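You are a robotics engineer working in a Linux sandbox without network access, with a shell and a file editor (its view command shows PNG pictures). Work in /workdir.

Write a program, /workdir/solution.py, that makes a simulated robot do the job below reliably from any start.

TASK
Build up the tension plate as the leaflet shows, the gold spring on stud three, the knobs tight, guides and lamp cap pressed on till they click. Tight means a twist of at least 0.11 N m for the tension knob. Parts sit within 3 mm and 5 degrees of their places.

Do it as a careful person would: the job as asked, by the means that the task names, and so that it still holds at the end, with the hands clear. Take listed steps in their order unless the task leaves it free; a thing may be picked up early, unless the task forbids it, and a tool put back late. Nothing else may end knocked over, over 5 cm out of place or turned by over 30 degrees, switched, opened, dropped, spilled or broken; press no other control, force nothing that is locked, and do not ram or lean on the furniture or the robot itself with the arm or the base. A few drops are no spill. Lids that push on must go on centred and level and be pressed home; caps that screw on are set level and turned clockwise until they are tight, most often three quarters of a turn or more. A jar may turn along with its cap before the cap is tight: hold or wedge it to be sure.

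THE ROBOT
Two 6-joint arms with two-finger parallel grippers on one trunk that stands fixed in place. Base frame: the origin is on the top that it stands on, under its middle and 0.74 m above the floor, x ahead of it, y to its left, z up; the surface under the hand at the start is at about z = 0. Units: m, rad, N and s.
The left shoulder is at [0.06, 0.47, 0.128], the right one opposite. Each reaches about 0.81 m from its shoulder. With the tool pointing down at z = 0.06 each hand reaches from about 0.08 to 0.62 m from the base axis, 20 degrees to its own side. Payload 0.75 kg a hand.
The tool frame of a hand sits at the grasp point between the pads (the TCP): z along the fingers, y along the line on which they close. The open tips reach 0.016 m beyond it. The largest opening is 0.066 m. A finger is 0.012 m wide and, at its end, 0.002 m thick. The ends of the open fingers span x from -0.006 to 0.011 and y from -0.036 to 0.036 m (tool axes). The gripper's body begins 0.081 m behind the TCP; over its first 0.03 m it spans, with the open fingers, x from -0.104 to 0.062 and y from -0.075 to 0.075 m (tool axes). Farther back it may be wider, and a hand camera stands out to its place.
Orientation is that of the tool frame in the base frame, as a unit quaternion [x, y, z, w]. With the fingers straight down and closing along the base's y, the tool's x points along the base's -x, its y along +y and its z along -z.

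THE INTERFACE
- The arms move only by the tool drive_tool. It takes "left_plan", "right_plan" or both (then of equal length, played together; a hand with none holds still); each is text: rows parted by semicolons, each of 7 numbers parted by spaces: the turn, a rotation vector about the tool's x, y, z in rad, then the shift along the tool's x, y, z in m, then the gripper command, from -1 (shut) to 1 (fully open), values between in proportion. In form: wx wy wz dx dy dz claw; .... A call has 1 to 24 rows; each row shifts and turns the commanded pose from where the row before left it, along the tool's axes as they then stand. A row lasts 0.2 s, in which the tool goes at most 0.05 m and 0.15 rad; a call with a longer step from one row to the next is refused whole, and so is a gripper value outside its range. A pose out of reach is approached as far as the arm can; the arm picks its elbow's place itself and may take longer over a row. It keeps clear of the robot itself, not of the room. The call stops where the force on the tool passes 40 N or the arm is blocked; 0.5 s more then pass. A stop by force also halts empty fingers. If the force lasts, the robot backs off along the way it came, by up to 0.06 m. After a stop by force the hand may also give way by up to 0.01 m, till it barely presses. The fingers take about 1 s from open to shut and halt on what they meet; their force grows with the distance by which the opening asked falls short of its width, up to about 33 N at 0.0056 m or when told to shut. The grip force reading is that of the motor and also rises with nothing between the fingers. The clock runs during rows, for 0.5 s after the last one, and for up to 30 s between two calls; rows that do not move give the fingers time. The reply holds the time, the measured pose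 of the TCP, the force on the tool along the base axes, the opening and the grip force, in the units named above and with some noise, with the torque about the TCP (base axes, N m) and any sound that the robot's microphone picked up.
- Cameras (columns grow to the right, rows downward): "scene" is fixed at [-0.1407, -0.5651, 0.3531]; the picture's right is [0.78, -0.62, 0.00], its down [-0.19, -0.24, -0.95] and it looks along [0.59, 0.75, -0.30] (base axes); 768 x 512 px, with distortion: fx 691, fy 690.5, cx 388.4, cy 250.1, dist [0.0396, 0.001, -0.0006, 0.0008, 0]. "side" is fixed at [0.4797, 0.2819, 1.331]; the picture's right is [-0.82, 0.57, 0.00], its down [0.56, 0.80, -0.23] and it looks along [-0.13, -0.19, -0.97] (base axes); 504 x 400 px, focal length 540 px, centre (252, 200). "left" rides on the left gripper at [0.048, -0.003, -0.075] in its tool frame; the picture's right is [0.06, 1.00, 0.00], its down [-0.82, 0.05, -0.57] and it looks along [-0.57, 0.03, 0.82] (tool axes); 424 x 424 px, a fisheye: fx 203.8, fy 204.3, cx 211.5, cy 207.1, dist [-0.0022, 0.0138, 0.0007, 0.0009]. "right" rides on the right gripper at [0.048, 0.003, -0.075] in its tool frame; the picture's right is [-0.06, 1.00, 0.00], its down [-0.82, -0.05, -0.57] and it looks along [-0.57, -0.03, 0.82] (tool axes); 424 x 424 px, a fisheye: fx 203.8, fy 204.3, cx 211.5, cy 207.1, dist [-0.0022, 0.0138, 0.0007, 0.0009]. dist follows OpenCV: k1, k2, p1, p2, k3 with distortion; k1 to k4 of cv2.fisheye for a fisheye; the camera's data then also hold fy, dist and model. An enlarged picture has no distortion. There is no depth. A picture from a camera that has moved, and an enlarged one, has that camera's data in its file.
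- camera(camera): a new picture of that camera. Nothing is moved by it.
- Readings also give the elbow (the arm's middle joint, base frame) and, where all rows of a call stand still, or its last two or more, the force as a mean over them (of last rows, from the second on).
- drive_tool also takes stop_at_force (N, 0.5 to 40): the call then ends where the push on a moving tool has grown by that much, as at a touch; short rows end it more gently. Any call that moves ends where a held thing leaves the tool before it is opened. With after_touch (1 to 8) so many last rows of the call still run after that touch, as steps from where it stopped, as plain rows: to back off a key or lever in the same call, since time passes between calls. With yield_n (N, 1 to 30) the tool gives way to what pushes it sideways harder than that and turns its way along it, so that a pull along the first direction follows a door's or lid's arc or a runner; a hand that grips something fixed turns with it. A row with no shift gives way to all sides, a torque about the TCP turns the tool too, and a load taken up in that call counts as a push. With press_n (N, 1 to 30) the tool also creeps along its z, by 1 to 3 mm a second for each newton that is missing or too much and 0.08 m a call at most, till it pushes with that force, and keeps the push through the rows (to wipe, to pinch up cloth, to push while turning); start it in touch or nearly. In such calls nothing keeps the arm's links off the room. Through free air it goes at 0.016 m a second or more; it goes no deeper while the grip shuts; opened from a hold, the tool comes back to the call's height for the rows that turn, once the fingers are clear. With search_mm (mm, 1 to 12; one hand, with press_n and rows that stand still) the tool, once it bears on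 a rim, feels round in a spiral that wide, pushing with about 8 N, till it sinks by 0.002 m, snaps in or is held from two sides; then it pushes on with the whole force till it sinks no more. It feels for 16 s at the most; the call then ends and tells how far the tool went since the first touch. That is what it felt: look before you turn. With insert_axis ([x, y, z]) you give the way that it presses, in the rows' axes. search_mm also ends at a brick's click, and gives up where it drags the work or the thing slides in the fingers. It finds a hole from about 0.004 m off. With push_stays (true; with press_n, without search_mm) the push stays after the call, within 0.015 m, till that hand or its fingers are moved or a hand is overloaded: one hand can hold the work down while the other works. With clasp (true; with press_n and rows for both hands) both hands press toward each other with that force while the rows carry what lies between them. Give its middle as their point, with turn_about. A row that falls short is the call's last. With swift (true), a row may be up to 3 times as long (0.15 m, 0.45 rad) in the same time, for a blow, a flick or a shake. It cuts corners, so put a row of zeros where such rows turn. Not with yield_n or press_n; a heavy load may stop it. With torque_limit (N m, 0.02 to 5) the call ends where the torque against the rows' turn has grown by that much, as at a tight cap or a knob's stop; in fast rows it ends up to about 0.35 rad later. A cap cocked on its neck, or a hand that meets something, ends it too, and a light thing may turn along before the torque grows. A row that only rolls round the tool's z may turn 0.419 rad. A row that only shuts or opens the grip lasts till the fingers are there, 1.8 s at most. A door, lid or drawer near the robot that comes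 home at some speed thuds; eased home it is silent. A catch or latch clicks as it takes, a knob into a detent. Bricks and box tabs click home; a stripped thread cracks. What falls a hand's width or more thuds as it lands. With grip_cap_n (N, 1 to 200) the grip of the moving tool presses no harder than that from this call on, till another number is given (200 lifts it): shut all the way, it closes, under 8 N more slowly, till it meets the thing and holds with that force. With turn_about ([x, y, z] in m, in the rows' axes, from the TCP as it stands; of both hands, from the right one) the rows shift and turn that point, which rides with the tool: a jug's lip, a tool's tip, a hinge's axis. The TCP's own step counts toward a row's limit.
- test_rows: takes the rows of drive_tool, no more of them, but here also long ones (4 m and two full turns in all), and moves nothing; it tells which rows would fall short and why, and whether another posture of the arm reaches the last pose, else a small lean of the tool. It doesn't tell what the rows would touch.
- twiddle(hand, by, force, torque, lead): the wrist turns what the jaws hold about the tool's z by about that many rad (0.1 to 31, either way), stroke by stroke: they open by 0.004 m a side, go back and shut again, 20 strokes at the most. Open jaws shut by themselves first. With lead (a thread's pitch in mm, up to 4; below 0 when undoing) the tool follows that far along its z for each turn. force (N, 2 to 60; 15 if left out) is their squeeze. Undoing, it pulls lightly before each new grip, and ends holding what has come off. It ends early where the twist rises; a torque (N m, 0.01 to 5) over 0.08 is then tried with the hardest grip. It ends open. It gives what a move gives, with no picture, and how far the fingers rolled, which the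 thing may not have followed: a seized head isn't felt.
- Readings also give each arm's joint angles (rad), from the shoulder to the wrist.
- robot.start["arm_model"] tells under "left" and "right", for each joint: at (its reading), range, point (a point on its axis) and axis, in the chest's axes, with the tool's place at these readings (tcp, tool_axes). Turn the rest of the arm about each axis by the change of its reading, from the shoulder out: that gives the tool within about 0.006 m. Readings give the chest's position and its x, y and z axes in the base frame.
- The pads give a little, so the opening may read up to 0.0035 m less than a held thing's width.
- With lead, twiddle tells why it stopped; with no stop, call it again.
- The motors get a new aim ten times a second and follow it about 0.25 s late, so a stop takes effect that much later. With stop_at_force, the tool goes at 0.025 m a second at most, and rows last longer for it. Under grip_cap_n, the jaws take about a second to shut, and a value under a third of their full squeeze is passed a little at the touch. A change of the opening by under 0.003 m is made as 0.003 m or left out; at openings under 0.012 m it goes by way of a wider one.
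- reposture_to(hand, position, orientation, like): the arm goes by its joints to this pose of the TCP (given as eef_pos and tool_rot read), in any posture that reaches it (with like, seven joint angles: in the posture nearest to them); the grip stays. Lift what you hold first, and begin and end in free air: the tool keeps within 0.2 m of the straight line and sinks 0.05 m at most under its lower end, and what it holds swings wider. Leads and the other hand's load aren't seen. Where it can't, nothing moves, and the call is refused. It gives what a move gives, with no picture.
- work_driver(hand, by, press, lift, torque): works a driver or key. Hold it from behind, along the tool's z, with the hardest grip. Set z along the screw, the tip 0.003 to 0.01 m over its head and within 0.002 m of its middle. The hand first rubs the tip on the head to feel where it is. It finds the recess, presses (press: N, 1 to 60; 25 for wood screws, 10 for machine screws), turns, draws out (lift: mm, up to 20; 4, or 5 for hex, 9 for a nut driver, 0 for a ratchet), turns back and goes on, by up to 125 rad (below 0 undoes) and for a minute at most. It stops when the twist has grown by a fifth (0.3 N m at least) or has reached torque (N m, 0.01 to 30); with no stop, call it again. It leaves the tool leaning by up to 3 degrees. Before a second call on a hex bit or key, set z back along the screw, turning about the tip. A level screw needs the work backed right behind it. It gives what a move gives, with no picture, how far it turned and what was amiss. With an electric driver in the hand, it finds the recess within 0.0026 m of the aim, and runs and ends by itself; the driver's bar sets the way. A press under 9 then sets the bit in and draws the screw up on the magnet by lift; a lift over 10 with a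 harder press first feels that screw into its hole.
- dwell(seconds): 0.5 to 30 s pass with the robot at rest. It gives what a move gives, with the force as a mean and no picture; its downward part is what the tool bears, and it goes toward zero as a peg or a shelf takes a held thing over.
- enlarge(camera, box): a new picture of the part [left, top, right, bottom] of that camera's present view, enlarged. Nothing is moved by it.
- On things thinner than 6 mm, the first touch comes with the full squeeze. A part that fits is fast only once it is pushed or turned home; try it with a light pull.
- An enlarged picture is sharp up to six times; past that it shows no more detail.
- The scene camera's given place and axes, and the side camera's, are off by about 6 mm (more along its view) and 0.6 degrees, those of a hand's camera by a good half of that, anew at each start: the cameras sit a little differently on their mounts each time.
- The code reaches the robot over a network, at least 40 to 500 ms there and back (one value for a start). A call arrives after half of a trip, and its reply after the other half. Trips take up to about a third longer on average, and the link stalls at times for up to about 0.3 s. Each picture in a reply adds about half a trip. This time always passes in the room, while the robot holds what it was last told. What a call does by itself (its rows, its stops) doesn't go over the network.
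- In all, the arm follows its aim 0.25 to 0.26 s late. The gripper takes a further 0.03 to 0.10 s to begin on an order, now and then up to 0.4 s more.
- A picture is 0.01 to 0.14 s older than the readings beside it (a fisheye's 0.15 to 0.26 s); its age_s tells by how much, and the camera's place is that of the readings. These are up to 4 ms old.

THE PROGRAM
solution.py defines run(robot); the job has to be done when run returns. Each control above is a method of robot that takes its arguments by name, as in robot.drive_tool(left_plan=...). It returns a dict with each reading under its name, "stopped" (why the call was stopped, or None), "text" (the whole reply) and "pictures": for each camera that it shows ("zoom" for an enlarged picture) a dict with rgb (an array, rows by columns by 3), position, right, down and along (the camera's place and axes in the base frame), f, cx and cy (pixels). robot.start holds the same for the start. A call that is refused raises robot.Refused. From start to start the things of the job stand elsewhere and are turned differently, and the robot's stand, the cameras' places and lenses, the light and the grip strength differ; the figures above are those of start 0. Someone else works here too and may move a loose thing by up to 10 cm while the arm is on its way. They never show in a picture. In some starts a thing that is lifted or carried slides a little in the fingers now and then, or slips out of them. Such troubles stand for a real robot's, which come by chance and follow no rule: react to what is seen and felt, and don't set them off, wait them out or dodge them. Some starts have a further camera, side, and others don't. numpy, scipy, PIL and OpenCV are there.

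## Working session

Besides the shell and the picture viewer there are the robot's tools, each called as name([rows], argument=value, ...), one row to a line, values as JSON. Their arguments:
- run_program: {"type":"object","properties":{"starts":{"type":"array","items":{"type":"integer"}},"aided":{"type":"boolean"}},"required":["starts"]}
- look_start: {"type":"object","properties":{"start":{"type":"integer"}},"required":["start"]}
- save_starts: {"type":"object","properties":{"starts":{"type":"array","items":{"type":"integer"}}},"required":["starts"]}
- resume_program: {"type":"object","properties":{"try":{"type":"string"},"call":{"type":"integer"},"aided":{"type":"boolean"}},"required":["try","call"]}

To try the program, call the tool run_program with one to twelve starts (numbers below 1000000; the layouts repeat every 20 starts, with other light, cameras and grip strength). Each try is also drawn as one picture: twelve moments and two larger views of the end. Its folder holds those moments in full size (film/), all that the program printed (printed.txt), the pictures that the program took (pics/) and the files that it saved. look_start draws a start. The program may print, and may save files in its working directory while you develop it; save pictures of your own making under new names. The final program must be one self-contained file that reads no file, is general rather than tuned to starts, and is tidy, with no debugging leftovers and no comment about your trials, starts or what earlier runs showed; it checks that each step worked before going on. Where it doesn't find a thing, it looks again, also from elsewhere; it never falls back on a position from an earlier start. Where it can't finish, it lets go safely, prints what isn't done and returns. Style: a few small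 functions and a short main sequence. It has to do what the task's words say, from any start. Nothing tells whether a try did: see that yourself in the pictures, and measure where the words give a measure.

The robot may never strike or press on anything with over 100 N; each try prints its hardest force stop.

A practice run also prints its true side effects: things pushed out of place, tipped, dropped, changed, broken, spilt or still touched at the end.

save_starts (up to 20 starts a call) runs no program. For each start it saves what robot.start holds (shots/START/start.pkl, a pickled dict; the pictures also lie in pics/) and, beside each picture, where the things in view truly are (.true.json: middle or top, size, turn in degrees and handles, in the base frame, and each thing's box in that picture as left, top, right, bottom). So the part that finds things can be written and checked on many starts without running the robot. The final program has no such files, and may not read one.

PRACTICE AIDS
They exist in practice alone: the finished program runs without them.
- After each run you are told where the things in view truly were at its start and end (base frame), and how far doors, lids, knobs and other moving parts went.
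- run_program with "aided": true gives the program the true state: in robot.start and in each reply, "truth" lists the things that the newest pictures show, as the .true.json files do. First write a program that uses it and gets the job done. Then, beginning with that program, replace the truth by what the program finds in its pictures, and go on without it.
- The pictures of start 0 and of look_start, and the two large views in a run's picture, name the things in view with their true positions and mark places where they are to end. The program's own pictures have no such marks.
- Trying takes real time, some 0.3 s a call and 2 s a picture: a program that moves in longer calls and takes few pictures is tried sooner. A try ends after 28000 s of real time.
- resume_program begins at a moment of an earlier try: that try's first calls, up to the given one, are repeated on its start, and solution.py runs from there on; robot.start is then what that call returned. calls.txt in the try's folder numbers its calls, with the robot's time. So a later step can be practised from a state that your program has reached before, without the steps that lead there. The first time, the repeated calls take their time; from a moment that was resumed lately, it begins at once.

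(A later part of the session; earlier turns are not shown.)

View /workdir/tmp/o.png

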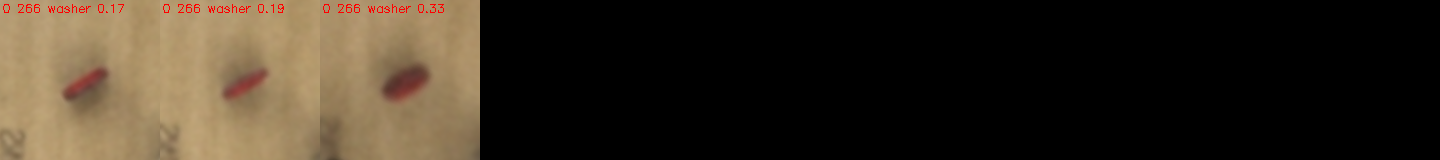

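```bash
cd /workdir && ls dev tmp | head -100 && wc -l dev/*.py && cat build.sh && cat dev/a_geom.py dev/b_arm.py
```

```text
dev:
a_geom.py
b_arm.py
c_fit.py
d_calib.py
e_parts.py
exp1.py
exp10.py
exp11.py
exp2.py
exp3.py
exp4.py
exp5.py
exp6.py
exp7.py
exp8.py
exp9.py
f_plan.py
g_hand.py
h_job.py
kin0.py
kin1.py
vis0.py
vis1.py
x_dbg.py
y_chaos.py
y_exp.py

tmp:
Ts.pkl
a.png
an1.py
an2.py
an3.py
an4.py
an5.py
an6.py
an7.py
an8.py
an9.py
b.png
c1.png
c1.py
c1.txt
c13.png
c2.png
c2.py
c3.py
c4.py
c6.png
calib.pkl
cases.pkl
cfg.py
d7.py
dev_bak1
dev_bak2
dev_bak3
dev_bak4
dev_bak5
e1.py
e2.py
e3.py
e4.py
e5.py
e6.py
ed.py
f1.py
f2.py
h1.py
j1.py
j2.py
k1.py
k2.py
l1.py
l1a.txt
l1b.txt
l2.py
l3.py
l4.py
lib.py
m1.py
m2.py
mont.py
o.png
o1.png
o2.png
o3.png
order.py
p1.py
p2.py
p3.py
p4.py
p5.py
p6.py
p7.py
plot.py
q1.py
q2.py
q3.py
q4.py
    99 dev/a_geom.py
   322 dev/b_arm.py
   139 dev/c_fit.py
   115 dev/d_calib.py
   309 dev/e_parts.py
    11 dev/exp1.py
    57 dev/exp10.py
    16 dev/exp11.py
    37 dev/exp2.py
    13 dev/exp3.py
    27 dev/exp4.py
    65 dev/exp5.py
    43 dev/exp6.py
    11 dev/exp7.py
    22 dev/exp8.py
    25 dev/exp9.py
   219 dev/f_plan.py
   228 dev/g_hand.py
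   323 dev/h_job.py
    61 dev/kin0.py
   107 dev/kin1.py
    16 dev/vis0.py
    59 dev/vis1.py
    87 dev/x_dbg.py
    42 dev/y_chaos.py
    16 dev/y_exp.py
  2469 total
#!/bin/bash
cat dev/[a-h]_*.py dev/x_dbg.py "$@" > solution.py && python3 -m py_compile solution.py
from collections import namedtuple
from copy import copy
from itertools import cycle, product

import cv2
import numpy as np
from scipy.spatial.transform import Rotation

UP = np.array([0., 0., 1.])
DOWN = np.diag([-1., 1., -1.])      # tool axes with the fingers straight down
GRIP = np.array([.0034, 0., .016])  # middle of the fingertips in the tool frame
YAWS = np.arange(-12, 12) * np.pi / 12


# ---------------------------------------------------------------- geometry

def frame(R=None, p=(0, 0, 0)):
    T = np.eye(4)
    if R is not None:
        T[:3, :3] = R
    T[:3, 3] = p
    return T


def rot(v):
    return cv2.Rodrigues(np.asarray(v, float))[0]


def rotvec(R):
    return Rotation.from_matrix(R).as_rotvec()


def inv(T):
    return frame(T[:3, :3].T, -T[:3, :3].T @ T[:3, 3])


def carry(T, points):
    """Points given in the frame T, in its parent's frame; T may be a stack of poses."""
    if T.ndim > 2:
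        return points @ T[..., :3, :3].swapaxes(-1, -2) + T[..., None, :3, 3]
    return np.asarray(points) @ T[:3, :3].T + T[:3, 3]


def nudge(T, x):
    """T shifted by x[:3] and turned by x[3:] in its own axes."""
    return T @ frame(rot(x[3:6]), x[:3])


def gap(A, B):
    """The nudge that takes A to B."""
    D = inv(A) @ B
    return np.r_[D[:3, 3], rotvec(D[:3, :3])]


def raised(T, height):
    return frame(p=UP * height) @ T


def turned(T, v, about):
    """T turned by the base-frame rotation vector v about a base-frame point."""
    R = rot(v)
    return frame(R, about - R @ about) @ T


def unit(v):
    return v / (np.linalg.norm(v, axis=-1, keepdims=True) + 1e-12)


def angle(a, b):
    return np.arctan2(np.linalg.norm(np.cross(a, b)), np.dot(a, b))


def flat_distance(a, b):
    return np.linalg.norm((np.asarray(a) - b)[..., :2], axis=-1)


def hanging(p, yaw=0., pitch=0.):
    """Tool pose with the fingers down at p."""
    return frame(rot(UP * yaw) @ DOWN @ rot([0, pitch, 0]), p)


def cube(middle, half):
    return middle + half * np.array(list(product((-1, 1), repeat=3)))


def spread(shift, turn):
    """Covariance of a pose that is uncertain by these shifts and turns."""
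    return np.diag(np.r_[np.ones(3) * shift, np.ones(3) * turn] ** 2)


def solve(residual, x, steps=4):
    """Gauss-Newton on a vector of residuals; returns x and its information matrix."""
    for _ in range(steps):
        r = residual(x)
        J = np.array([(residual(x + 1e-6 * e) - r) / 1e-6 for e in np.eye(len(x))]).T
        x = x - np.linalg.solve(J.T @ J, J.T @ r)
    return x, J.T @ J


# ---------------------------------------------------------------- pictures

class View:
    """One picture of a hand camera, with the joint readings it was taken at."""

    def __init__(self, arm, picture):
        self.arm, self.lens = arm, picture
        self.rgb = cv2.GaussianBlur(picture['rgb'].astype(np.float32), (0, 0), .6)
        self.read = arm.ik(camera_pose(picture) @ inv(arm.given_mount), arm.read)

    @property
    def tool(self):
        return self.arm.fk(self.read + self.arm.offset)

    @property
    def eye(self):
        return self.tool @ self.arm.mount

    def sample(self, uv, image=None):
        image = self.rgb if image is None else image
        at = np.asarray(uv, np.float32).reshape(-1, uv.shape[-2], 2)
        out = cv2.remap(image, at[..., 0], at[..., 1], cv2.INTER_CUBIC, borderMode=cv2.BORDER_REPLICATE)
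        return out.reshape(uv.shape[:-1] + image.shape[2:])

    def shows(self, P):
        uv = project(self.lens, P)
        size = np.array(self.rgb.shape[1::-1])
        return np.all((uv > 4) & (uv < size - 5), axis=-1) & (unit(P)[..., 2] > .5)

    def plan(self, T, xs, ys):
        """The picture spread on the xy plane of the base-frame pose T, and where it is valid."""
        X, Y = np.meshgrid(xs, ys)
        P = carry(inv(self.eye) @ T, np.dstack([X, Y, 0 * X]))
        return self.sample(project(self.lens, P)), self.shows(P)


def camera_pose(picture):
    axes = np.array([picture['right'], picture['down'], picture['along']]).T
    return frame(Rotation.from_matrix(axes).as_matrix(), picture['position'])


def project(lens, P):
    """Pixels of camera-frame points."""
    centre = [lens['cx'], lens['cy']]
    if lens.get('model') != 'fisheye':
        return P[..., :2] / np.maximum(P[..., 2:], 1e-6) * lens['f'] + centre
    r = np.linalg.norm(P[..., :2], axis=-1, keepdims=True) + 1e-12
    t = np.arctan2(r, P[..., 2:])
    t = t * (1 + sum(k * t ** (2 * i + 2) for i, k in enumerate(lens['dist'])))
    return P[..., :2] / r * t * [lens['f'], lens['fy']] + centre


# ---------------------------------------------------------------- arms

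JOINTS = [0, 1, 3, 4, 5, 6]
SLACK = np.array([4, 10, 5, 4, 3, 5]) * 1e-3  # how far friction lets each joint trail its command
STIFFNESS = np.array([80, 265, 227, 60, 90, 15])  # of each joint, N m per rad
UPPER_ARM, FOREARM, HAND = .3058, .3, .2
STRETCH = .599                                 # longest distance from shoulder to wrist
SAFE = .125                                    # TCP height at which a held part clears the work
BODY = np.array([[x, y, z] for z in (-.081, -.14) for side in (-1, 1) for x, y in
                 [(-.104, .03 * side), (-.07, .03 * side), (-.03, .075 * side), (.03, .075 * side), (.062, .03 * side),
                  (.083 * side - .021, 0)]])


def finger_points(opening, backs):
    """Points on the fingers at these distances from their tips, in the tool frame."""
    return np.array([GRIP + [(.005 + .25 * back) * i, (opening / 2 + thickness) * j, -back]
                     for back in backs for thickness in (0, .002 + .4 * back) for i in (-1, 0, 1) for j in (-1, 1)])


def room_around(T):
    """How far the gripper's body stays from the leaflets, the trunk, the bench and the clutter at its ends."""
    x, y, z = np.moveaxis(carry(T, BODY), -1, 0)
    return np.min([.53 + .25 * z - x, np.hypot(x, y) - .06, z - .035, np.maximum(.33 - np.abs(y), z - .07)], (0, -1))


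class Arm:
    """An arm, moved in true poses: its readings corrected by the calibrated joint offsets."""

    def __init__(self, robot, side):
        self.robot, self.side, self.sign = robot, side, 1 if side == 'left' else -1
        model, chest = robot.start['arm_model'][side], np.array(robot.start['chest position'])
        self.home = np.array(model['at'])[JOINTS]
        self.points = np.array(model['point'])[JOINTS] + chest
        self.axes = unit(np.array(model['axis'])[JOINTS])
        self.limits = np.array(model['range'])[JOINTS]
        axes = Rotation.from_matrix(np.array(model['tool_axes']).T).as_matrix()
        self.home_tool = frame(axes, model['tcp'] + chest)
        self.shoulder = self.points[1]
        self.mirror = np.array([-self.sign, 1, 1, -self.sign, 1, -self.sign])
        self.lens = robot.start['pictures'][side]
        self.given_mount = self.mount = inv(self.home_tool) @ camera_pose(self.lens)
        self.offset, self.lead, self.claw = np.zeros(6), np.zeros(6), 1.
        self.load, self.clicked = None, False
        self.note(robot.start)

    def fk(self, q, jacobian=False):
        T, axes, points = np.eye(4), [], []
        for axis, point, turn in zip(self.axes, self.points, q - self.home):
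            axes.append(T[:3, :3] @ axis)
            points.append(carry(T, point))
            R = rot(axis * turn)
            T = T @ frame(R, point - R @ point)
        T = T @ self.home_tool
        if not jacobian:
            return T
        return T, np.vstack([np.cross(axes, T[:3, 3] - points).T, np.transpose(axes)])

    def ik(self, T, q):
        for _ in range(60):
            F, J = self.fk(q, True)
            miss = np.r_[T[:3, 3] - F[:3, 3], rotvec(T[:3, :3] @ F[:3, :3].T)]
            if np.abs(miss).max() < 1e-6:
                break
            step = np.linalg.solve(J.T @ J + 1e-7 * np.eye(6), J.T @ miss)
            q = q + step * min(1, .3 / np.abs(step).max())
        return q

    def wrist(self, T):
        return T[..., :3, 3] - HAND * T[..., :3, 2] - self.shoulder

    def leaned(self, T, reach=STRETCH, about=GRIP):
        """T, leaned about one of its points just so far that the wrist is within reach of the shoulder."""
        tips = carry(T, about)
        for _ in range(200):
            if np.linalg.norm(self.wrist(T)) <= reach:
                break
            T = turned(T, .004 * unit(np.cross(T[:3, 2], tips - self.shoulder)), tips)
        return T

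    def rough_postures(self, poses):
        """The elbow-up joint angles of an ideal arm for a stack of poses."""
        x, y, z = self.wrist(poses).T
        bend = np.arccos(np.clip((x * x + y * y + z * z - UPPER_ARM ** 2 - FOREARM ** 2) / (2 * UPPER_ARM * FOREARM), -1, 1))
        heading = np.arctan2(y, x)
        pitch = np.arctan2(np.hypot(x, y), z) + np.arctan2(UPPER_ARM * np.sin(bend), FOREARM + UPPER_ARM * np.cos(bend))
        M = Rotation.from_euler('ZY', np.c_[heading, pitch]).inv().as_matrix() @ poses[:, :3, :3]
        return np.c_[heading, pitch - bend - .196, bend + .196, np.arctan2(M[:, 1, 2], M[:, 0, 2]),
                     np.arccos(np.clip(M[:, 2, 2], -1, 1)), np.arctan2(M[:, 2, 1], -M[:, 2, 0])] * self.mirror

    def allows(self, q, margin):
        read = q - self.offset
        inside = np.all((read > self.limits[:, 0] + margin) & (read < self.limits[:, 1] - margin), axis=-1)
        return inside & (q[..., 4] > .15 + margin) & (np.abs(q[..., 3]) < 2.1 - margin)

    def posture(self, T):
        """The joint angles for T, or None if it is out of reach."""
        if np.linalg.norm(self.wrist(T)) > STRETCH + 1e-4:
            return None
        q = self.ik(T, self.rough_postures(T[None])[0])
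        return q if self.allows(q, .03) and np.abs(gap(self.fk(q), T)).max() < 1e-4 else None

    def strain(self, poses):
        """How hard each pose is for this arm: 0 is easy, and it is infinite out of reach."""
        stretch, q = np.linalg.norm(self.wrist(poses), axis=-1), self.rough_postures(poses)
        cost = np.maximum(stretch - .54, 0) / .01 + np.maximum(stretch - .575, 0) / .002 + np.maximum(.8 - q[:, 4], 0) / .08
        return np.where((stretch < .594) & self.allows(q, .25), cost, np.inf)

    def note(self, reply):
        self.reply = reply
        self.clicked |= 'snap' in str(reply.get('heard'))
        T = frame(Rotation.from_quat(self.reading('tool_rot')).as_matrix(), self.reading('eef_pos'))
        self.read = self.ik(T, np.array(self.reading('joint angles'))[JOINTS])

    def reading(self, name):
        return self.reply[f'{self.side}_{name}']

    @property
    def q(self):
        return self.read + self.offset

    @property
    def pose(self):
        return self.fk(self.q)

    @property
    def wrench(self):
        return np.r_[self.reply.get(f'{self.side}_mean force', self.reading('ft_force')), self.reading('moment')]

    def push(self, way=-UP):
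        """The force with which the hand bears this way."""
        return -way @ self.reading('ft_force')

    def drive(self, rows, hold=0, **options):
        """Play rows of (turn, shift) and then stand still for `hold` rows."""
        rows = list(rows) + [np.zeros(6)] * hold
        plan = ';'.join(' '.join(f'{x:.4f}' for x in (*row, self.claw)) for row in rows)
        self.note(self.robot.drive_tool(**{f'{self.side}_plan': plan}, **options))
        if self.load is not None and 'left the tool' in str(self.reply['stopped']):
            self.load = None
            raise Trouble(f'a part slipped out of the {self.side} hand')
        return self.reply['stopped']

    def follow(self, path, **options):
        """Go through a list of postures, leading each joint by its friction."""
        for first in range(0, len(path), 22):
            command, last, lead, rows = self.fk(self.read + self.lead), self.read, self.lead.copy(), []
            for q in path[first:first + 22]:
                q = q - self.offset
                lead += np.clip(4 * np.abs(q - last) / SLACK, 0, 1) * (.9 * SLACK * np.sign(q - last) - lead)
                step, last = gap(command, self.fk(q + lead)), q
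                step = np.round(step / max(1, np.linalg.norm(step[:3]) / .049, np.linalg.norm(step[3:]) / .148), 4)
                command = nudge(command, step)
                rows.append(np.roll(step, 3))
            stopped = self.drive(rows, hold=2 * (first + 22 >= len(path)), **options)
            self.lead = np.clip(last + lead - self.read, -SLACK, SLACK) * (not stopped)
            if stopped:
                return stopped

    def line(self, start, goal):
        """Postures that take the TCP straight from one posture to another."""
        a, b = self.fk(start)[:3, 3], self.fk(goal)[:3, 3]
        turn = np.abs(goal - start)
        n = int(max(np.linalg.norm(b - a) / .03, turn.sum() / .17, turn.max() / .09)) + 1
        path = []
        for t in np.arange(1, n) / n:
            q = start + (goal - start) * t
            path.append(self.ik(self.leaned(frame(self.fk(q)[:3, :3], a + (b - a) * t)), q))
        return path + [goal]

    def path(self, *poses):
        """Postures that lead through the poses on straight lines."""
        path = [self.q]
        for T in poses:
            q = self.posture(self.leaned(T))
            if q is None:
                raise Trouble(f'a pose is out of the {self.side} arm\'s reach')
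            path += self.line(path[-1], q)
        return path[1:]

    def move(self, *poses):
        self.must(self.follow(self.path(*poses)))

    def travel(self, T):
        """Go to T by way of a height that clears everything on the bench."""
        here = self.pose
        ends = [raised(P, max(SAFE - P[2, 3], 0)) for P in (here, T)]
        path = self.path(*ends, T)
        if min(room_around(self.fk(q)) for q in path) < min(0, room_around(here), room_around(T)) - .002:
            inner = [frame(P[:3, :3], np.clip(P[:3, 3], [.23, -1, .17], [.4, 1, 1])) for P in ends]
            path = self.path(ends[0], *inner, ends[1], T)
        self.must(self.follow(path))

    def must(self, stopped):
        if stopped:
            raise Trouble(f'the {self.side} arm was {stopped}')

    def shift(self, by, rows=1, hold=1, **options):
        """Move the TCP by a small base-frame vector without any commanded turn."""
        _, true = self.fk(self.q, True)
        T, read = self.fk(self.read, True)
        turn = np.linalg.solve(np.vstack([true[:3], read[3:]]), np.r_[by, 0, 0, 0])
        step = T[:3, :3].T @ read[:3] @ turn
        aim = self.read + self.lead + turn
        steps = np.diff(np.round(np.outer(np.arange(rows + 1) / rows, step), 4), axis=0)
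        stopped = self.drive([np.r_[0, 0, 0, s] for s in steps], hold, **options)
        self.lead = np.clip(aim - self.read, -SLACK, SLACK) * (not stopped)
        return stopped

    def close_in(self, point, goal, gaps, force=None, way=-UP):
        """Bring a point of the tool frame along `way` to each of these gaps (mm) from the goal, steering as it goes.
        Tells whether it met a resistance of this force."""
        free, options = self.push(way), {'stop_at_force': force} if force else {}
        for left in gaps:
            miss = goal - carry(self.pose, point)
            ahead, aside = max(miss @ way - left / 1000, 0), miss - way * (miss @ way)
            if ahead > .0006 or np.linalg.norm(aside) > .0007:
                if self.shift(way * ahead + .7 * aside, rows=2, **options) or self.push(way) - free > (force or 15):
                    return True
        return False

    def bear(self, force, point, free):
        """Press straight down at a point of the tool frame with this force above the `free` wrench. This is
        commanded by the joint torques that it takes, since a plain command downward would also push sideways."""
        T, J = self.fk(self.read, True)
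        wanted = free + force * np.r_[UP, np.cross(T[:3, :3] @ point, UP)]
        turn = J.T @ (self.wrench - wanted) / STIFFNESS
        self.lead = np.zeros(6)
        return self.drive([np.roll(gap(T, self.fk(self.read + turn)), 3) / 3] * 3, hold=3)

    def creep(self, force, way, **options):
        """Creep along a base-frame direction until the hand bears with this force."""
        self.lead = np.zeros(6)
        self.drive([], hold=8, press_n=force, insert_axis=(way @ self.pose[:3, :3]).tolist(), **options)

    def roll(self, by, step=.4, sink=0., **options):
        rows = int(abs(by) / step) + 1
        return self.drive([np.r_[0, 0, by, 0, 0, sink] / rows] * rows, hold=2, **options)

    def withdraw(self, by):
        """Leave along a base-frame vector, slowly at first."""
        self.move(*(frame(p=by * t) @ self.pose for t in (.04, .08, .14, .22, .35, .6, 1)))

    def set_jaws(self, opening, force=200):
        self.claw = float(np.clip(opening / .033 - 1, -1, 1))
        rest, self.lead = gap(self.fk(self.read + self.lead), self.fk(self.read)), np.zeros(6)
        self.drive([np.roll(rest, 3)], hold=6, grip_cap_n=force)
        return self.reading('opening')

    def park(self):
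        rest = hanging([.3, .45 * self.sign, .26])
        if np.linalg.norm(gap(self.pose, rest)[:3]) > .03:
            self.travel(rest)

    def look(self, points=None, margin=6):
        """A picture: the whole view, or enlarged on these base-frame points."""
        if points is None:
            view = View(self, self.robot.camera(camera=self.side)['pictures'][self.side])
        else:
            uv = project(self.lens, carry(inv(self.pose @ self.mount), points))
            middle, half = (uv.min(0) + uv.max(0)) / 2, max(np.ptp(uv, axis=0).max() / 2 + margin, 30)
            box = np.clip([*(middle - half), *(middle + half)], 0, 424)
            view = View(self, self.robot.enlarge(camera=self.side, box=box.tolist())['pictures']['zoom'])
        self.lead, self.read = np.clip(self.lead + self.read - view.read, -SLACK, SLACK), view.read
        return view


class Trouble(Exception):
    """A step did not go as planned."""
```

```bash
cd /workdir && cat dev/f_plan.py
```

```text
# ---------------------------------------------------------------- planning

DEGREES = np.arange(-180, 180, 5)
PITCHES = np.array([frame(DOWN @ rot([0, pitch, 0])) for pitch in np.radians(DEGREES)])
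SPINS = np.array([frame(rot(UP * yaw)) for yaw in YAWS])
ENDWISE = np.array([frame(rot([side * np.pi / 2, 0, 0])) for side in (-1, 1)])
POOR_VIEW = np.maximum(-DEGREES, 0) / 4  # the cost of fitting a part with the camera on the low side
RELAY_COST = 7
TRAY_HALF, TRAY_TOP = np.array([.1, .086]), .018
HAND_POINTS = np.vstack([BODY, finger_points(.028, (.012, .026, .04, .055, .07))])
Route = namedtuple('Route', 'cost picker grip fitter pitch')


class Bench:
    """The arms and what is known of the things around them."""

    def __init__(self, robot):
        self.arms = [Arm(robot, 'left'), Arm(robot, 'right')]
        self.plate = None
        self.trays = []  # poses of the boards that the parts come on
        self.pegs = []   # places of the pegs on these boards
        self.loose = []  # (kind, place) of the parts still to be fitted
        self.snags = []  # places of the fingertips where something unseen stood in their way
        self.done = []   # the steps that are finished
        self.asides = cycle((0, .05, -.05))

    def use(self, arm):
        """Take the other arm out of this one's way."""
        self.arms[self.arms[0] is arm].park()
        return arm

    def clearance(self, poses):
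        """How far the hand stays from everything but the thing between its fingers."""
        posts = [(*p[:2], .018, .086) for p in carry(self.plate, STUDS)]
        posts += [(*p[:2], .012, .05) for p in carry(self.plate, [*HOLES, LAMP])]
        posts += [(*p[:2], kind.radius + .004, p[2] + .014) for kind, p in self.loose]
        room, tips, P = room_around(poses), carry(poses, GRIP[None])[:, 0], carry(poses, HAND_POINTS)
        for x, y, radius, top in posts:
            gaps = np.maximum(np.hypot(P[..., 0] - x, P[..., 1] - y) - radius, P[..., 2] - top).min(1)
            room = np.minimum(room, np.where(flat_distance(tips, [x, y, 0]) < .02, 1, gaps))
        return room

    def fixtures(self):
        """What the plate bears, as (site, radius, height)."""
        bare = [(site, .003, STUD_HEIGHT) for site in STUDS] + [(LAMP, .0065, .01)]
        return bare + [(step.site, step.kind.radius, step.foot + step.kind.height) for step in self.done]

    def posts(self):
        """All small things that may stand in the way of the fingertips, as rows of x, y, radius and top."""
        posts = [(*carry(self.plate, site)[:2], radius, PLATE_TOP + top) for site, radius, top in self.fixtures()]
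        posts += [(*p[:2], kind.radius + .002, p[2] + max(kind.height / 2, .007)) for kind, p in self.loose]
        return np.array(posts + [(*p[:2], .006, .03) for p in self.pegs] + [(*p[:2], .004, p[2]) for p in self.snags])

    def crowding(self, poses, opening):
        """The cost of having the open fingers near a post or near the side of the plate or a tray."""
        points, tips = finger_points(opening, np.arange(0, .03, .004)), carry(poses, GRIP[None])[:, 0]
        cost, P = np.zeros(len(poses)), carry(poses, points)
        for x, y, radius, top in self.posts():
            away = flat_distance(tips, [x, y, 0])
            if away.min() < .07:
                room = np.maximum(np.hypot(P[..., 0] - x, P[..., 1] - y) - radius, P[..., 2] - top).min(1)
                cost += (away > .005) * np.maximum(.004 - room, 0) ** 2 / .001 ** 2
        for slab, half in [(self.plate, PLATE_HALF)] + [(tray, TRAY_HALF) for tray in self.trays]:
            S = carry(inv(slab), P)
            beside = (np.abs(S[..., :2].mean(1)) > half).any(1) & (S[..., 2].min(1) < 0)
            room = np.maximum((np.abs(S[..., :2]) - half).max(-1), S[..., 2]).min(1)
            cost += beside * np.maximum(.005 - room, 0) ** 2 / .001 ** 2
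        return cost

    def cost(self, arm, poses):
        """How awkward each of these tool poses is: 0 is easy, and it is infinite if it can't be taken."""
        flat = poses.reshape(-1, 4, 4)
        slope = np.abs(flat[:, 2, 1])
        cost = np.where((slope < .3) & (lean(flat) < .72), (lean(flat) + slope) / .1, np.inf)
        some = cost < np.inf
        if some.any():
            room = self.clearance(flat[some])
            cost[some] += arm.strain(flat[some]) + np.where(room < 0, np.inf, np.maximum(.015 - room, 0) / .003)
        return cost.reshape(poses.shape[:-2])

    def easiest(self, arm, poses, extra=0):
        cost = self.cost(arm, poses) + extra
        if cost.min() == np.inf:
            raise Trouble(f'the {arm.side} arm finds no way to reach there')
        return poses.reshape(-1, 4, 4)[cost.argmin()]

    def pivot(self, place, height, roll, upright):
        """An arm and a pose at this height over a place in which it can roll its wrist so far both ways.
        The hand leans the less for it, the greater `upright` is."""
        leans = [np.zeros(3)] + [by * np.array([np.cos(a), np.sin(a), 0])
                                 for by in (.04, .08, .12, .16, .22, .3, .45, .6) for a in YAWS[::2]]
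        poses = np.array([turned(hanging(place, yaw), by, place) for by in leans for yaw in YAWS]) @ frame(p=-height * UP)
        rolled = poses[:, None] @ np.array([frame(rot(UP * by)) for by in np.linspace(-roll, roll, 9)])
        free = self.clearance(rolled.reshape(-1, 4, 4)).reshape(-1, 9).min(1) > .003
        cost = np.array([np.where(free & (np.abs(arm.rough_postures(poses)[:, 5]) < 2.85 - roll), arm.strain(poses), np.inf)
                         + lean(poses) * upright + flat_distance(place, arm.shoulder) for arm in self.arms])
        if cost.min() == np.inf:
            raise Trouble('no hand can turn above a part')
        k, best = np.unravel_index(cost.argmin(), cost.shape)
        return self.use(self.arms[k]), poses[best]


def lean(poses):
    return np.arccos(np.clip(-poses[..., 2, 2], -1, 1))


def is_lying(pose):
    return abs(pose[2, 2]) < .7


def lowest_tip(poses, opening):
    """The height of the lowest corner of the fingertips."""
    return carry(poses, cube(GRIP, np.array([.005, opening / 2, 0])))[..., 2].min(-1)


def grips_at(height):
    """Tool poses in a part's frame with the fingertips on its axis, by their pitch to it and their turn about it."""
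    return frame(p=UP * height) @ SPINS @ PITCHES[:, None] @ frame(p=-GRIP)


def grips(kind, pose):
    """Blocks of tool poses that take a resting part, each with its opening. The first block has a row for each pitch
    and leaves the upper end of a part that is not upright free for the other hand. A lying part can also be taken
    farther up, or by its ends."""
    def block(poses, hold, opening, depth):
        poses = pose @ poses
        poses[..., 2, 3] += carry(pose, UP * hold)[2] - depth - lowest_tip(poses, opening)
        return poses, opening

    if not is_lying(pose):
        hold = kind.hold if pose[2, 2] > 0 else .0065
        return [block(grips_at(hold), hold, 2 * kind.radius + .01, 0)]
    by_its_foot = grips_at(.0015)
    by_its_foot[..., 2, 3] -= .0095 * np.cos(np.radians(DEGREES))[:, None]
    across = [(by_its_foot, .0015)] + [(grips_at(share * kind.height), share * kind.height) for share in (.5, .85)]
    by_its_ends = frame(p=kind.middle) @ SPINS @ ENDWISE[:, None] @ frame(p=-GRIP)
    return [block(*grip, 2 * kind.radius + .006, .004) for grip in across] + [block(by_its_ends, kind.height / 2, kind.height + .007, .004)]


def grip_costs(bench, kind, pose, lift=0.):
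    """The cost of the easiest grip in each row, for both arms, if the part must also be held this much higher."""
    rows = []
    for poses, opening in grips(kind, pose):
        costs = np.max([[bench.cost(arm, raised(poses, height)) for height in {0, lift}] for arm in bench.arms], 1)
        costs[:, lean(poses) > .62] = np.inf
        some = costs.min(0) < np.inf
        if some.any():
            costs[:, some] += bench.crowding(poses[some], opening)
        rows.append(costs.min(-1))
    return np.hstack(rows)


def route(bench, take, put, one_grip):
    """The cheapest way with these grip costs: in one grip, or else from hand to hand."""
    if one_grip:
        k, row = np.unravel_index((take + put).argmin(), take.shape)
        return Route((take + put).min(), bench.arms[k], row, bench.arms[k], row)
    take = take[:, :len(PITCHES)]
    ways = [Route(take[k].min() + put[1 - k].min(), bench.arms[k], take[k].argmin(), bench.arms[1 - k], put[1 - k].argmin())
            for k in (0, 1)]
    return min(ways, key=lambda way: way.cost)


def stages(kind, spots, axes):
    """Poses in which a part rests on these spots with its upper end along these axes."""
    return [resting(kind, spot + UP * (kind.height / 2 if axis[2] else kind.radius), axis) for spot in spots for axis in axes]


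def relay(bench, kind, pose, take, put, spots):
    """The cheapest way to a set-down on one of the spots, counting the way on from there, and the pose at the spot."""
    options = []
    for stage in stages(kind, spots, LYING[::4] if is_lying(pose) else [UP * np.sign(pose[2, 2])]):
        between = grip_costs(bench, kind, stage)
        way, onward = route(bench, take, between, True), route(bench, between, put, stage[2, 2] > .7)
        options.append((way._replace(cost=way.cost + RELAY_COST + onward.cost), stage))
    return options


def free_spots(bench, arm):
    """Some places in the middle of the bench where the wood is bare and flat."""
    grid, spots = np.arange(-.2, .2, .002), []
    plane = frame(p=[.28, 0, .01])
    bench.use(arm).travel(hanging([.28, .048 * arm.sign, .255], arm.sign * np.pi / 2))
    view = arm.look()
    rgb, valid = view.plan(plane, grid, grid)
    a, b, light = tones(view, cv2.GaussianBlur(rgb, (0, 0), .8))
    step = sum(cv2.morphologyEx(t, cv2.MORPH_GRADIENT, np.ones((4, 4))) for t in (a, b, .4 * light))
    X, Y = np.meshgrid(grid, grid)
    places = carry(plane, np.dstack([X, Y, 0 * X - .004]))
    bare = valid & (step < .12) & (a + b > .12) & np.all([flat_distance(places, post[:3]) > post[2] for post in bench.posts()], 0)
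    room = cv2.distanceTransform(bare.astype(np.uint8), cv2.DIST_L2, 5) * .002 * ((places[..., 0] > .14) & (places[..., 0] < .44))
    dbg_save('spots', (view, rgb, step, room.copy()))
    while room.max() > .026 and len(spots) < 12:
        spots.append(places.reshape(-1, 3)[room.argmax()].copy())
        room *= flat_distance(places, spots[-1]) > .04
    return spots


def meeting(giver, taker, kind, pitch):
    """Where the giver should hold the part for the taker, and the taker's grip in the part's frame."""
    holds = grips_at(kind.hold if kind.wide else max(kind.hold, .0125))[pitch]
    R = (giver.load @ holds)[:, :3, :3]
    misfit = np.abs(R[:, 1, 1]) if kind.wide else 1 - np.abs(R[:, 1, 1]) + np.maximum(R[:, 2, 0], 0)
    turns = np.array([frame(R) for R in Rotation.random(4000, random_state=0).as_matrix()])
    best = (np.inf, None, None)
    for hold, x, y in product(holds[misfit < misfit.min() + .02], (.24, .3, .36), (-.06, 0, .06)):
        gives = frame(p=[x, y, .22]) @ turns @ frame(p=-GRIP)
        takes = gives @ giver.load @ hold
        cost = 2 * lean(takes) / .1 + lean(gives) / .1
        for arm, poses in ((giver, gives), (taker, takes), (taker, takes @ frame(p=-.1 * UP))):
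            apart = (poses[:, 1, 2] * arm.sign < .05) & (room_around(poses) > .04)
            cost += np.where(apart, arm.strain(poses), np.inf)
        if cost.min() < best[0]:
            best = (cost.min(), gives[cost.argmin()], hold)
    if best[0] == np.inf:
        raise Trouble(f'the hands find no way to pass on the {kind.name}')
    return best[1:]
```

```bash
cd /workdir && cat dev/g_hand.py
```

```text
# ---------------------------------------------------------------- finding things

def note_parts(bench, views):
    """List the parts that these views show, each as it is seen from most nearly above."""
    bench.loose, spotted = [], [part for view in views for part in spot_parts(view, bench.plate, bench.fixtures())]
    for kind, place, slant in sorted(spotted, key=lambda part: part[2]):
        known = any((k.colour == kind.colour or slant > .6) and flat_distance(place, p) < .012 + .02 * slant for k, p in bench.loose)
        if not known and slant < .75 and 0 < place[0] < .6 and abs(place[1]) < .6:
            bench.loose.append((kind, place))
    dbg_save('survey', (views, bench.plate, bench.fixtures(), bench.trays))
    dbg('parts', len(bench.loose), ' '.join(f'{k.name.split()[k is not GOLD]}:{p[0] * 1e3:.0f},{p[1] * 1e3:.0f}' for k, p in bench.loose))


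def note_trays(bench):
    """Where the two trays and their pegs are, told from the rows of parts that stand on them."""
    bench.pegs = [place for kind, place in bench.loose if kind not in (GUIDE, CAP)]
    for kinds in (((DISC,), (SEAT,)), (SPRINGS, (KNOB,))):
        rows = [[place for kind, place in bench.loose if kind in row] for row in kinds]
        if all(rows):
            middle, outer = (np.median(row, axis=0) for row in rows)
            bench.trays.append(frame(rot(UP * np.arctan2(*(outer - middle)[1::-1])), [*middle[:2], TRAY_TOP]))


def survey(bench):
    """List the loose parts anew, each time looking from other places."""
    aside = next(bench.asides)
    note_parts(bench, [view for arm in bench.arms for view in sweep(bench.use(arm), aside)])


def look_round(arm, T, place, count=2, after=lambda: None):
    """Close pictures of a place from several sides, by rolls of the wrist about the pose T."""
    arm.claw, views = 1., []
    arm.travel(T @ frame(rot(-1.3 * UP)))
    for k in range(count):
        if k:
            arm.must(arm.roll(2.6 / (count - 1)))
        views.append(arm.look(cube(place, .022)))
        after()
    return views


def measure(bench, kind, place):
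    """The pose of a loose part of this kind at about this place, or None if there is none."""
    try:
        arm, T = bench.pivot(place, .095, 1.3, 10)
    except Trouble:
        return None
    views = look_round(arm, T, place, 3)
    pose, share = locate_part(views, kind, place)
    fitted = pose[2, 2] > .99 and any(step.kind is kind and flat_distance(carry(bench.plate, step.site), pose[:3, 3]) < .007 for step in STEPS)
    dbg('measured', kind.name, 'spot', place * 1e3, 'middle', carry(pose, kind.middle) * 1e3, 'axis', pose[:3, 2], round(share, 2))
    dbg_save('measure', (views, kind, place, pose))
    return pose if share > .35 and not fitted and looks_like(views, kind, pose) else None


def find(bench, kind, near):
    """The pose of a loose part of this kind. If none is where it was seen, the bench is searched again,
    and then anything of its colour is looked at closely."""
    def order(part):
        snagged = any(flat_distance(part[1], snag) < .03 for snag in bench.snags)
        return flat_distance(part[1], near) + snagged + 2 * (part[0] is not kind)

    for search in range(3):
        if search:
            survey(bench)
        for part in sorted((part for part in bench.loose if part[0] is kind or search and part[0].colour == kind.colour), key=order):
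            pose = measure(bench, kind, part[1])
            if pose is not None or part[0] is kind:
                bench.loose = [other for other in bench.loose if other is not part]
            if pose is not None:
                bench.loose = [(k, p) for k, p in bench.loose if k.colour != kind.colour or flat_distance(p, carry(pose, kind.middle)) > .016]
                return pose
    raise Trouble(f'no {kind.name} was found')


def move_plate(bench, P):
    """Take P as the plate's pose. Its tilt is known better from before, unless it has clearly changed."""
    if angle(P[:3, 2], bench.plate[:3, 2]) < .004:
        P = frame(rot(UP * (heading(P) - heading(bench.plate))) @ bench.plate[:3, :3], P[:3, 3])
    bench.plate = P


def refit_plate(bench, arm):
    """Measure the plate anew from where the hand is, so that both are known in the same terms."""
    expected = rim_in_view(arm, bench.plate, [arm.pose])[0]
    if expected > .35:
        view = arm.look()
        T, _, sides = fit_plate(view, bench.plate, spread((.005, .005, .001), (.003, .003, .03)), (6, 4, 3, 2, 1.5, 1.5))
        dbg('   plate', gap(bench.plate, view.eye @ T) * 1e3, sides, round(expected, 2))
        if min(sides[::2].max(), sides[1::2].max()) < max(.17, .33 * expected):
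            raise Trouble('the plate is no longer where it was')
        move_plate(bench, view.eye @ T)


def follow_plate(bench, arm):
    """Look at the whole plate from afar, in case it was moved. Tells how far it was."""
    before, options = bench.plate, [arm.q]
    for attempt in range(6):
        options = viewpoints(arm, bench.plate) or options
        arm.travel(arm.fk(options[attempt * len(options) // 6]))
        view = arm.look()
        _, guess = search_plate(view, bench.plate[:3, 3], .14, heading(before) + np.arange(-1.5, 1.51, .04))
        for start in (bench.plate, guess):
            T, _, sides = fit_plate(view, start, spread((.02, .02, .002), (.01, .01, .07)))
            dbg('   whole plate', gap(before, view.eye @ T) * 1e3, sides)
            if sides.min() > .3 and sides.mean() > .6:
                move_plate(bench, view.eye @ T)
                return flat_distance(carry(before, RIM), carry(bench.plate, RIM)).max()
        move_plate(bench, guess)
    bench.plate = before
    raise Trouble('the plate can not be found again')


# ---------------------------------------------------------------- handling parts

def holds(arm, kind):
    return .002 < arm.reading('opening') < max(2 * kind.radius, kind.height) + .003


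def check_load(arm, kind):
    """Measure how the part lies in the fingers, if the picture shows that clearly; it is trouble if it is gone."""
    view = arm.look(cube(carry(arm.pose @ arm.load, kind.middle), .018))
    load, share = locate_load(view, kind, arm.load, arm.reading('opening'))
    dbg('   load', kind.name, load[:3, 3] * 1e3, 'change', gap(arm.load, load) * [1e3, 1e3, 1e3, 57, 57, 57], round(share, 2), arm.reading('opening'))
    dbg_save('load', (view, kind, view.tool @ arm.load, view.tool @ load))
    if not holds(arm, kind):
        raise Trouble(f'the {kind.name} is not held')
    if share > .25:
        arm.load = load


def approach(arm, kind, pose, T, way, opening):
    """Come along `way` to the tool pose T, corrected by a last look at the part.
    Gives the part's pose, or None if the fingers meet something on the way."""
    arm.claw = opening / .033 - 1
    arm.travel(frame(p=-.03 * way) @ T)
    view = arm.look(cube(carry(pose, kind.middle), .02))
    by, share = track_part(view, kind, pose)
    dbg('  grasp', arm.side, 'lean', round(np.degrees(lean(T))), 'stretch', round(np.linalg.norm(arm.wrist(T)), 3), 'moved', by * 1e3, round(share, 2))
    dbg_save('grasp', (view, kind, pose, frame(p=by) @ pose))
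    if share < .2:
        raise Trouble(f'the {kind.name} is no longer where it was')
    goal = carry(T, GRIP) + by
    for _ in range(2):
        met = arm.close_in(GRIP, goal, (18, 11, 6, 2, 0, 0), 12, way)
        dbg('   at', (carry(arm.pose, GRIP) - goal) * 1e3, met and 'STOP')
        if not met or (goal - carry(arm.pose, GRIP)) @ way < .0028:
            return frame(p=by) @ pose
    return None


def shut_on(arm, kind, pose):
    """Shut the fingers on a part, which the pads centre and square up."""
    arm.set_jaws(0, 20 if kind is WASHER else 200)
    if not holds(arm, kind):
        raise Trouble(f'the fingers missed the {kind.name}')
    load = inv(arm.pose) @ pose
    endwise = abs(load[1, 2]) > .7
    axis = unit(load[:3, 2] * ([0, 1, 0] if endwise else [1, kind.height < kind.radius, 1]))
    across = unit(np.cross(UP if endwise else [0, 1, 0], axis))
    R = np.c_[across, np.cross(axis, across), axis]
    arm.load = frame(R, carry(load, kind.middle) * [1, 0, 1] - R @ kind.middle)


def pick(bench, arm, kind, pose, row):
    """Take up a resting part with one of the grips in this row."""
    options, opening = [(poses, opening) for block, opening in grips(kind, pose) for poses in block][row]
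    T = bench.easiest(bench.use(arm), options, bench.crowding(options, opening))
    seen = approach(arm, kind, pose, T, -UP, opening)
    if seen is None:
        bench.snags += list(carry(arm.pose, GRIP + np.outer([-1, 1], [0, opening / 2 + .002, 0])))
        raise Trouble(f'something stands in the way of the fingers beside the {kind.name}')
    shut_on(arm, kind, seen)
    arm.withdraw(UP * .05)
    check_load(arm, kind)


def release(arm, way=UP):
    arm.load = None
    arm.set_jaws(arm.reading('opening') + .016)
    arm.withdraw(way * .05)


def set_down(bench, arm, kind, stage):
    """Lower the held part to about this pose until it rests on the wood, and let go."""
    T = bench.easiest(arm, stage @ SPINS @ inv(arm.load))
    arm.travel(raised(T, .03))
    for _ in range(5):
        height = arm.pose[2, 3]
        left = height - T[2, 3] + .012
        stopped = arm.shift(-UP * left, rows=int(left / .003) + 1, stop_at_force=5)
        dbg('   touch', (arm.pose @ arm.load)[:3, 3] * 1e3, arm.reading('ft_force'), stopped and 'STOP')
        if not stopped or height - arm.pose[2, 3] < .002:
            break
    bench.loose.append((kind, carry(arm.pose @ arm.load, kind.middle)))
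    release(arm)


def put_away(bench, arm, kind):
    """Set the held part down on the nearest thing to hand that is bare wood."""
    options = stages(kind, free_spots(bench, arm), [UP, -UP] + LYING[::4])
    if not options:
        raise Trouble(f'there is no room to put the {kind.name} down')
    set_down(bench, arm, kind, min(options, key=lambda stage: bench.cost(arm, stage @ SPINS @ inv(arm.load)).min()))


def hand_over(giver, taker, kind, pitch):
    """Pass the part to the other hand, which takes it by its upper end."""
    G, hold = meeting(giver, taker, kind, pitch)
    giver.move(raised(giver.pose, .2 - giver.pose[2, 3]), G)
    check_load(giver, kind)
    pose = giver.pose @ giver.load
    T = pose @ hold @ frame(p=-.09 * UP)
    T = T @ frame(rot(-UP * (taker.rough_postures(T[None]) * taker.mirror)[0, 5]))
    views = look_round(taker, T, carry(pose, kind.middle))
    seen, share = match_part(*outlined(views, kind, carry(pose, kind.middle)), [pose], np.full(3, .006), tilt=(.03, .03))
    dbg('   offered', gap(pose, seen) * [1e3, 1e3, 1e3, 57, 57, 57], round(share, 2))
    dbg_save('offer', (views, kind, pose, seen))
    if share > .22:
        seen = approach(taker, kind, seen, seen @ hold, (seen @ hold)[:3, 2], kind.opening)
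    if share <= .22 or seen is None:
        raise Trouble(f'the {kind.name} could not be passed to the other hand')
    shut_on(taker, kind, seen)
    release(giver, -giver.pose[:3, 2])
    giver.park()
    check_load(taker, kind)
```

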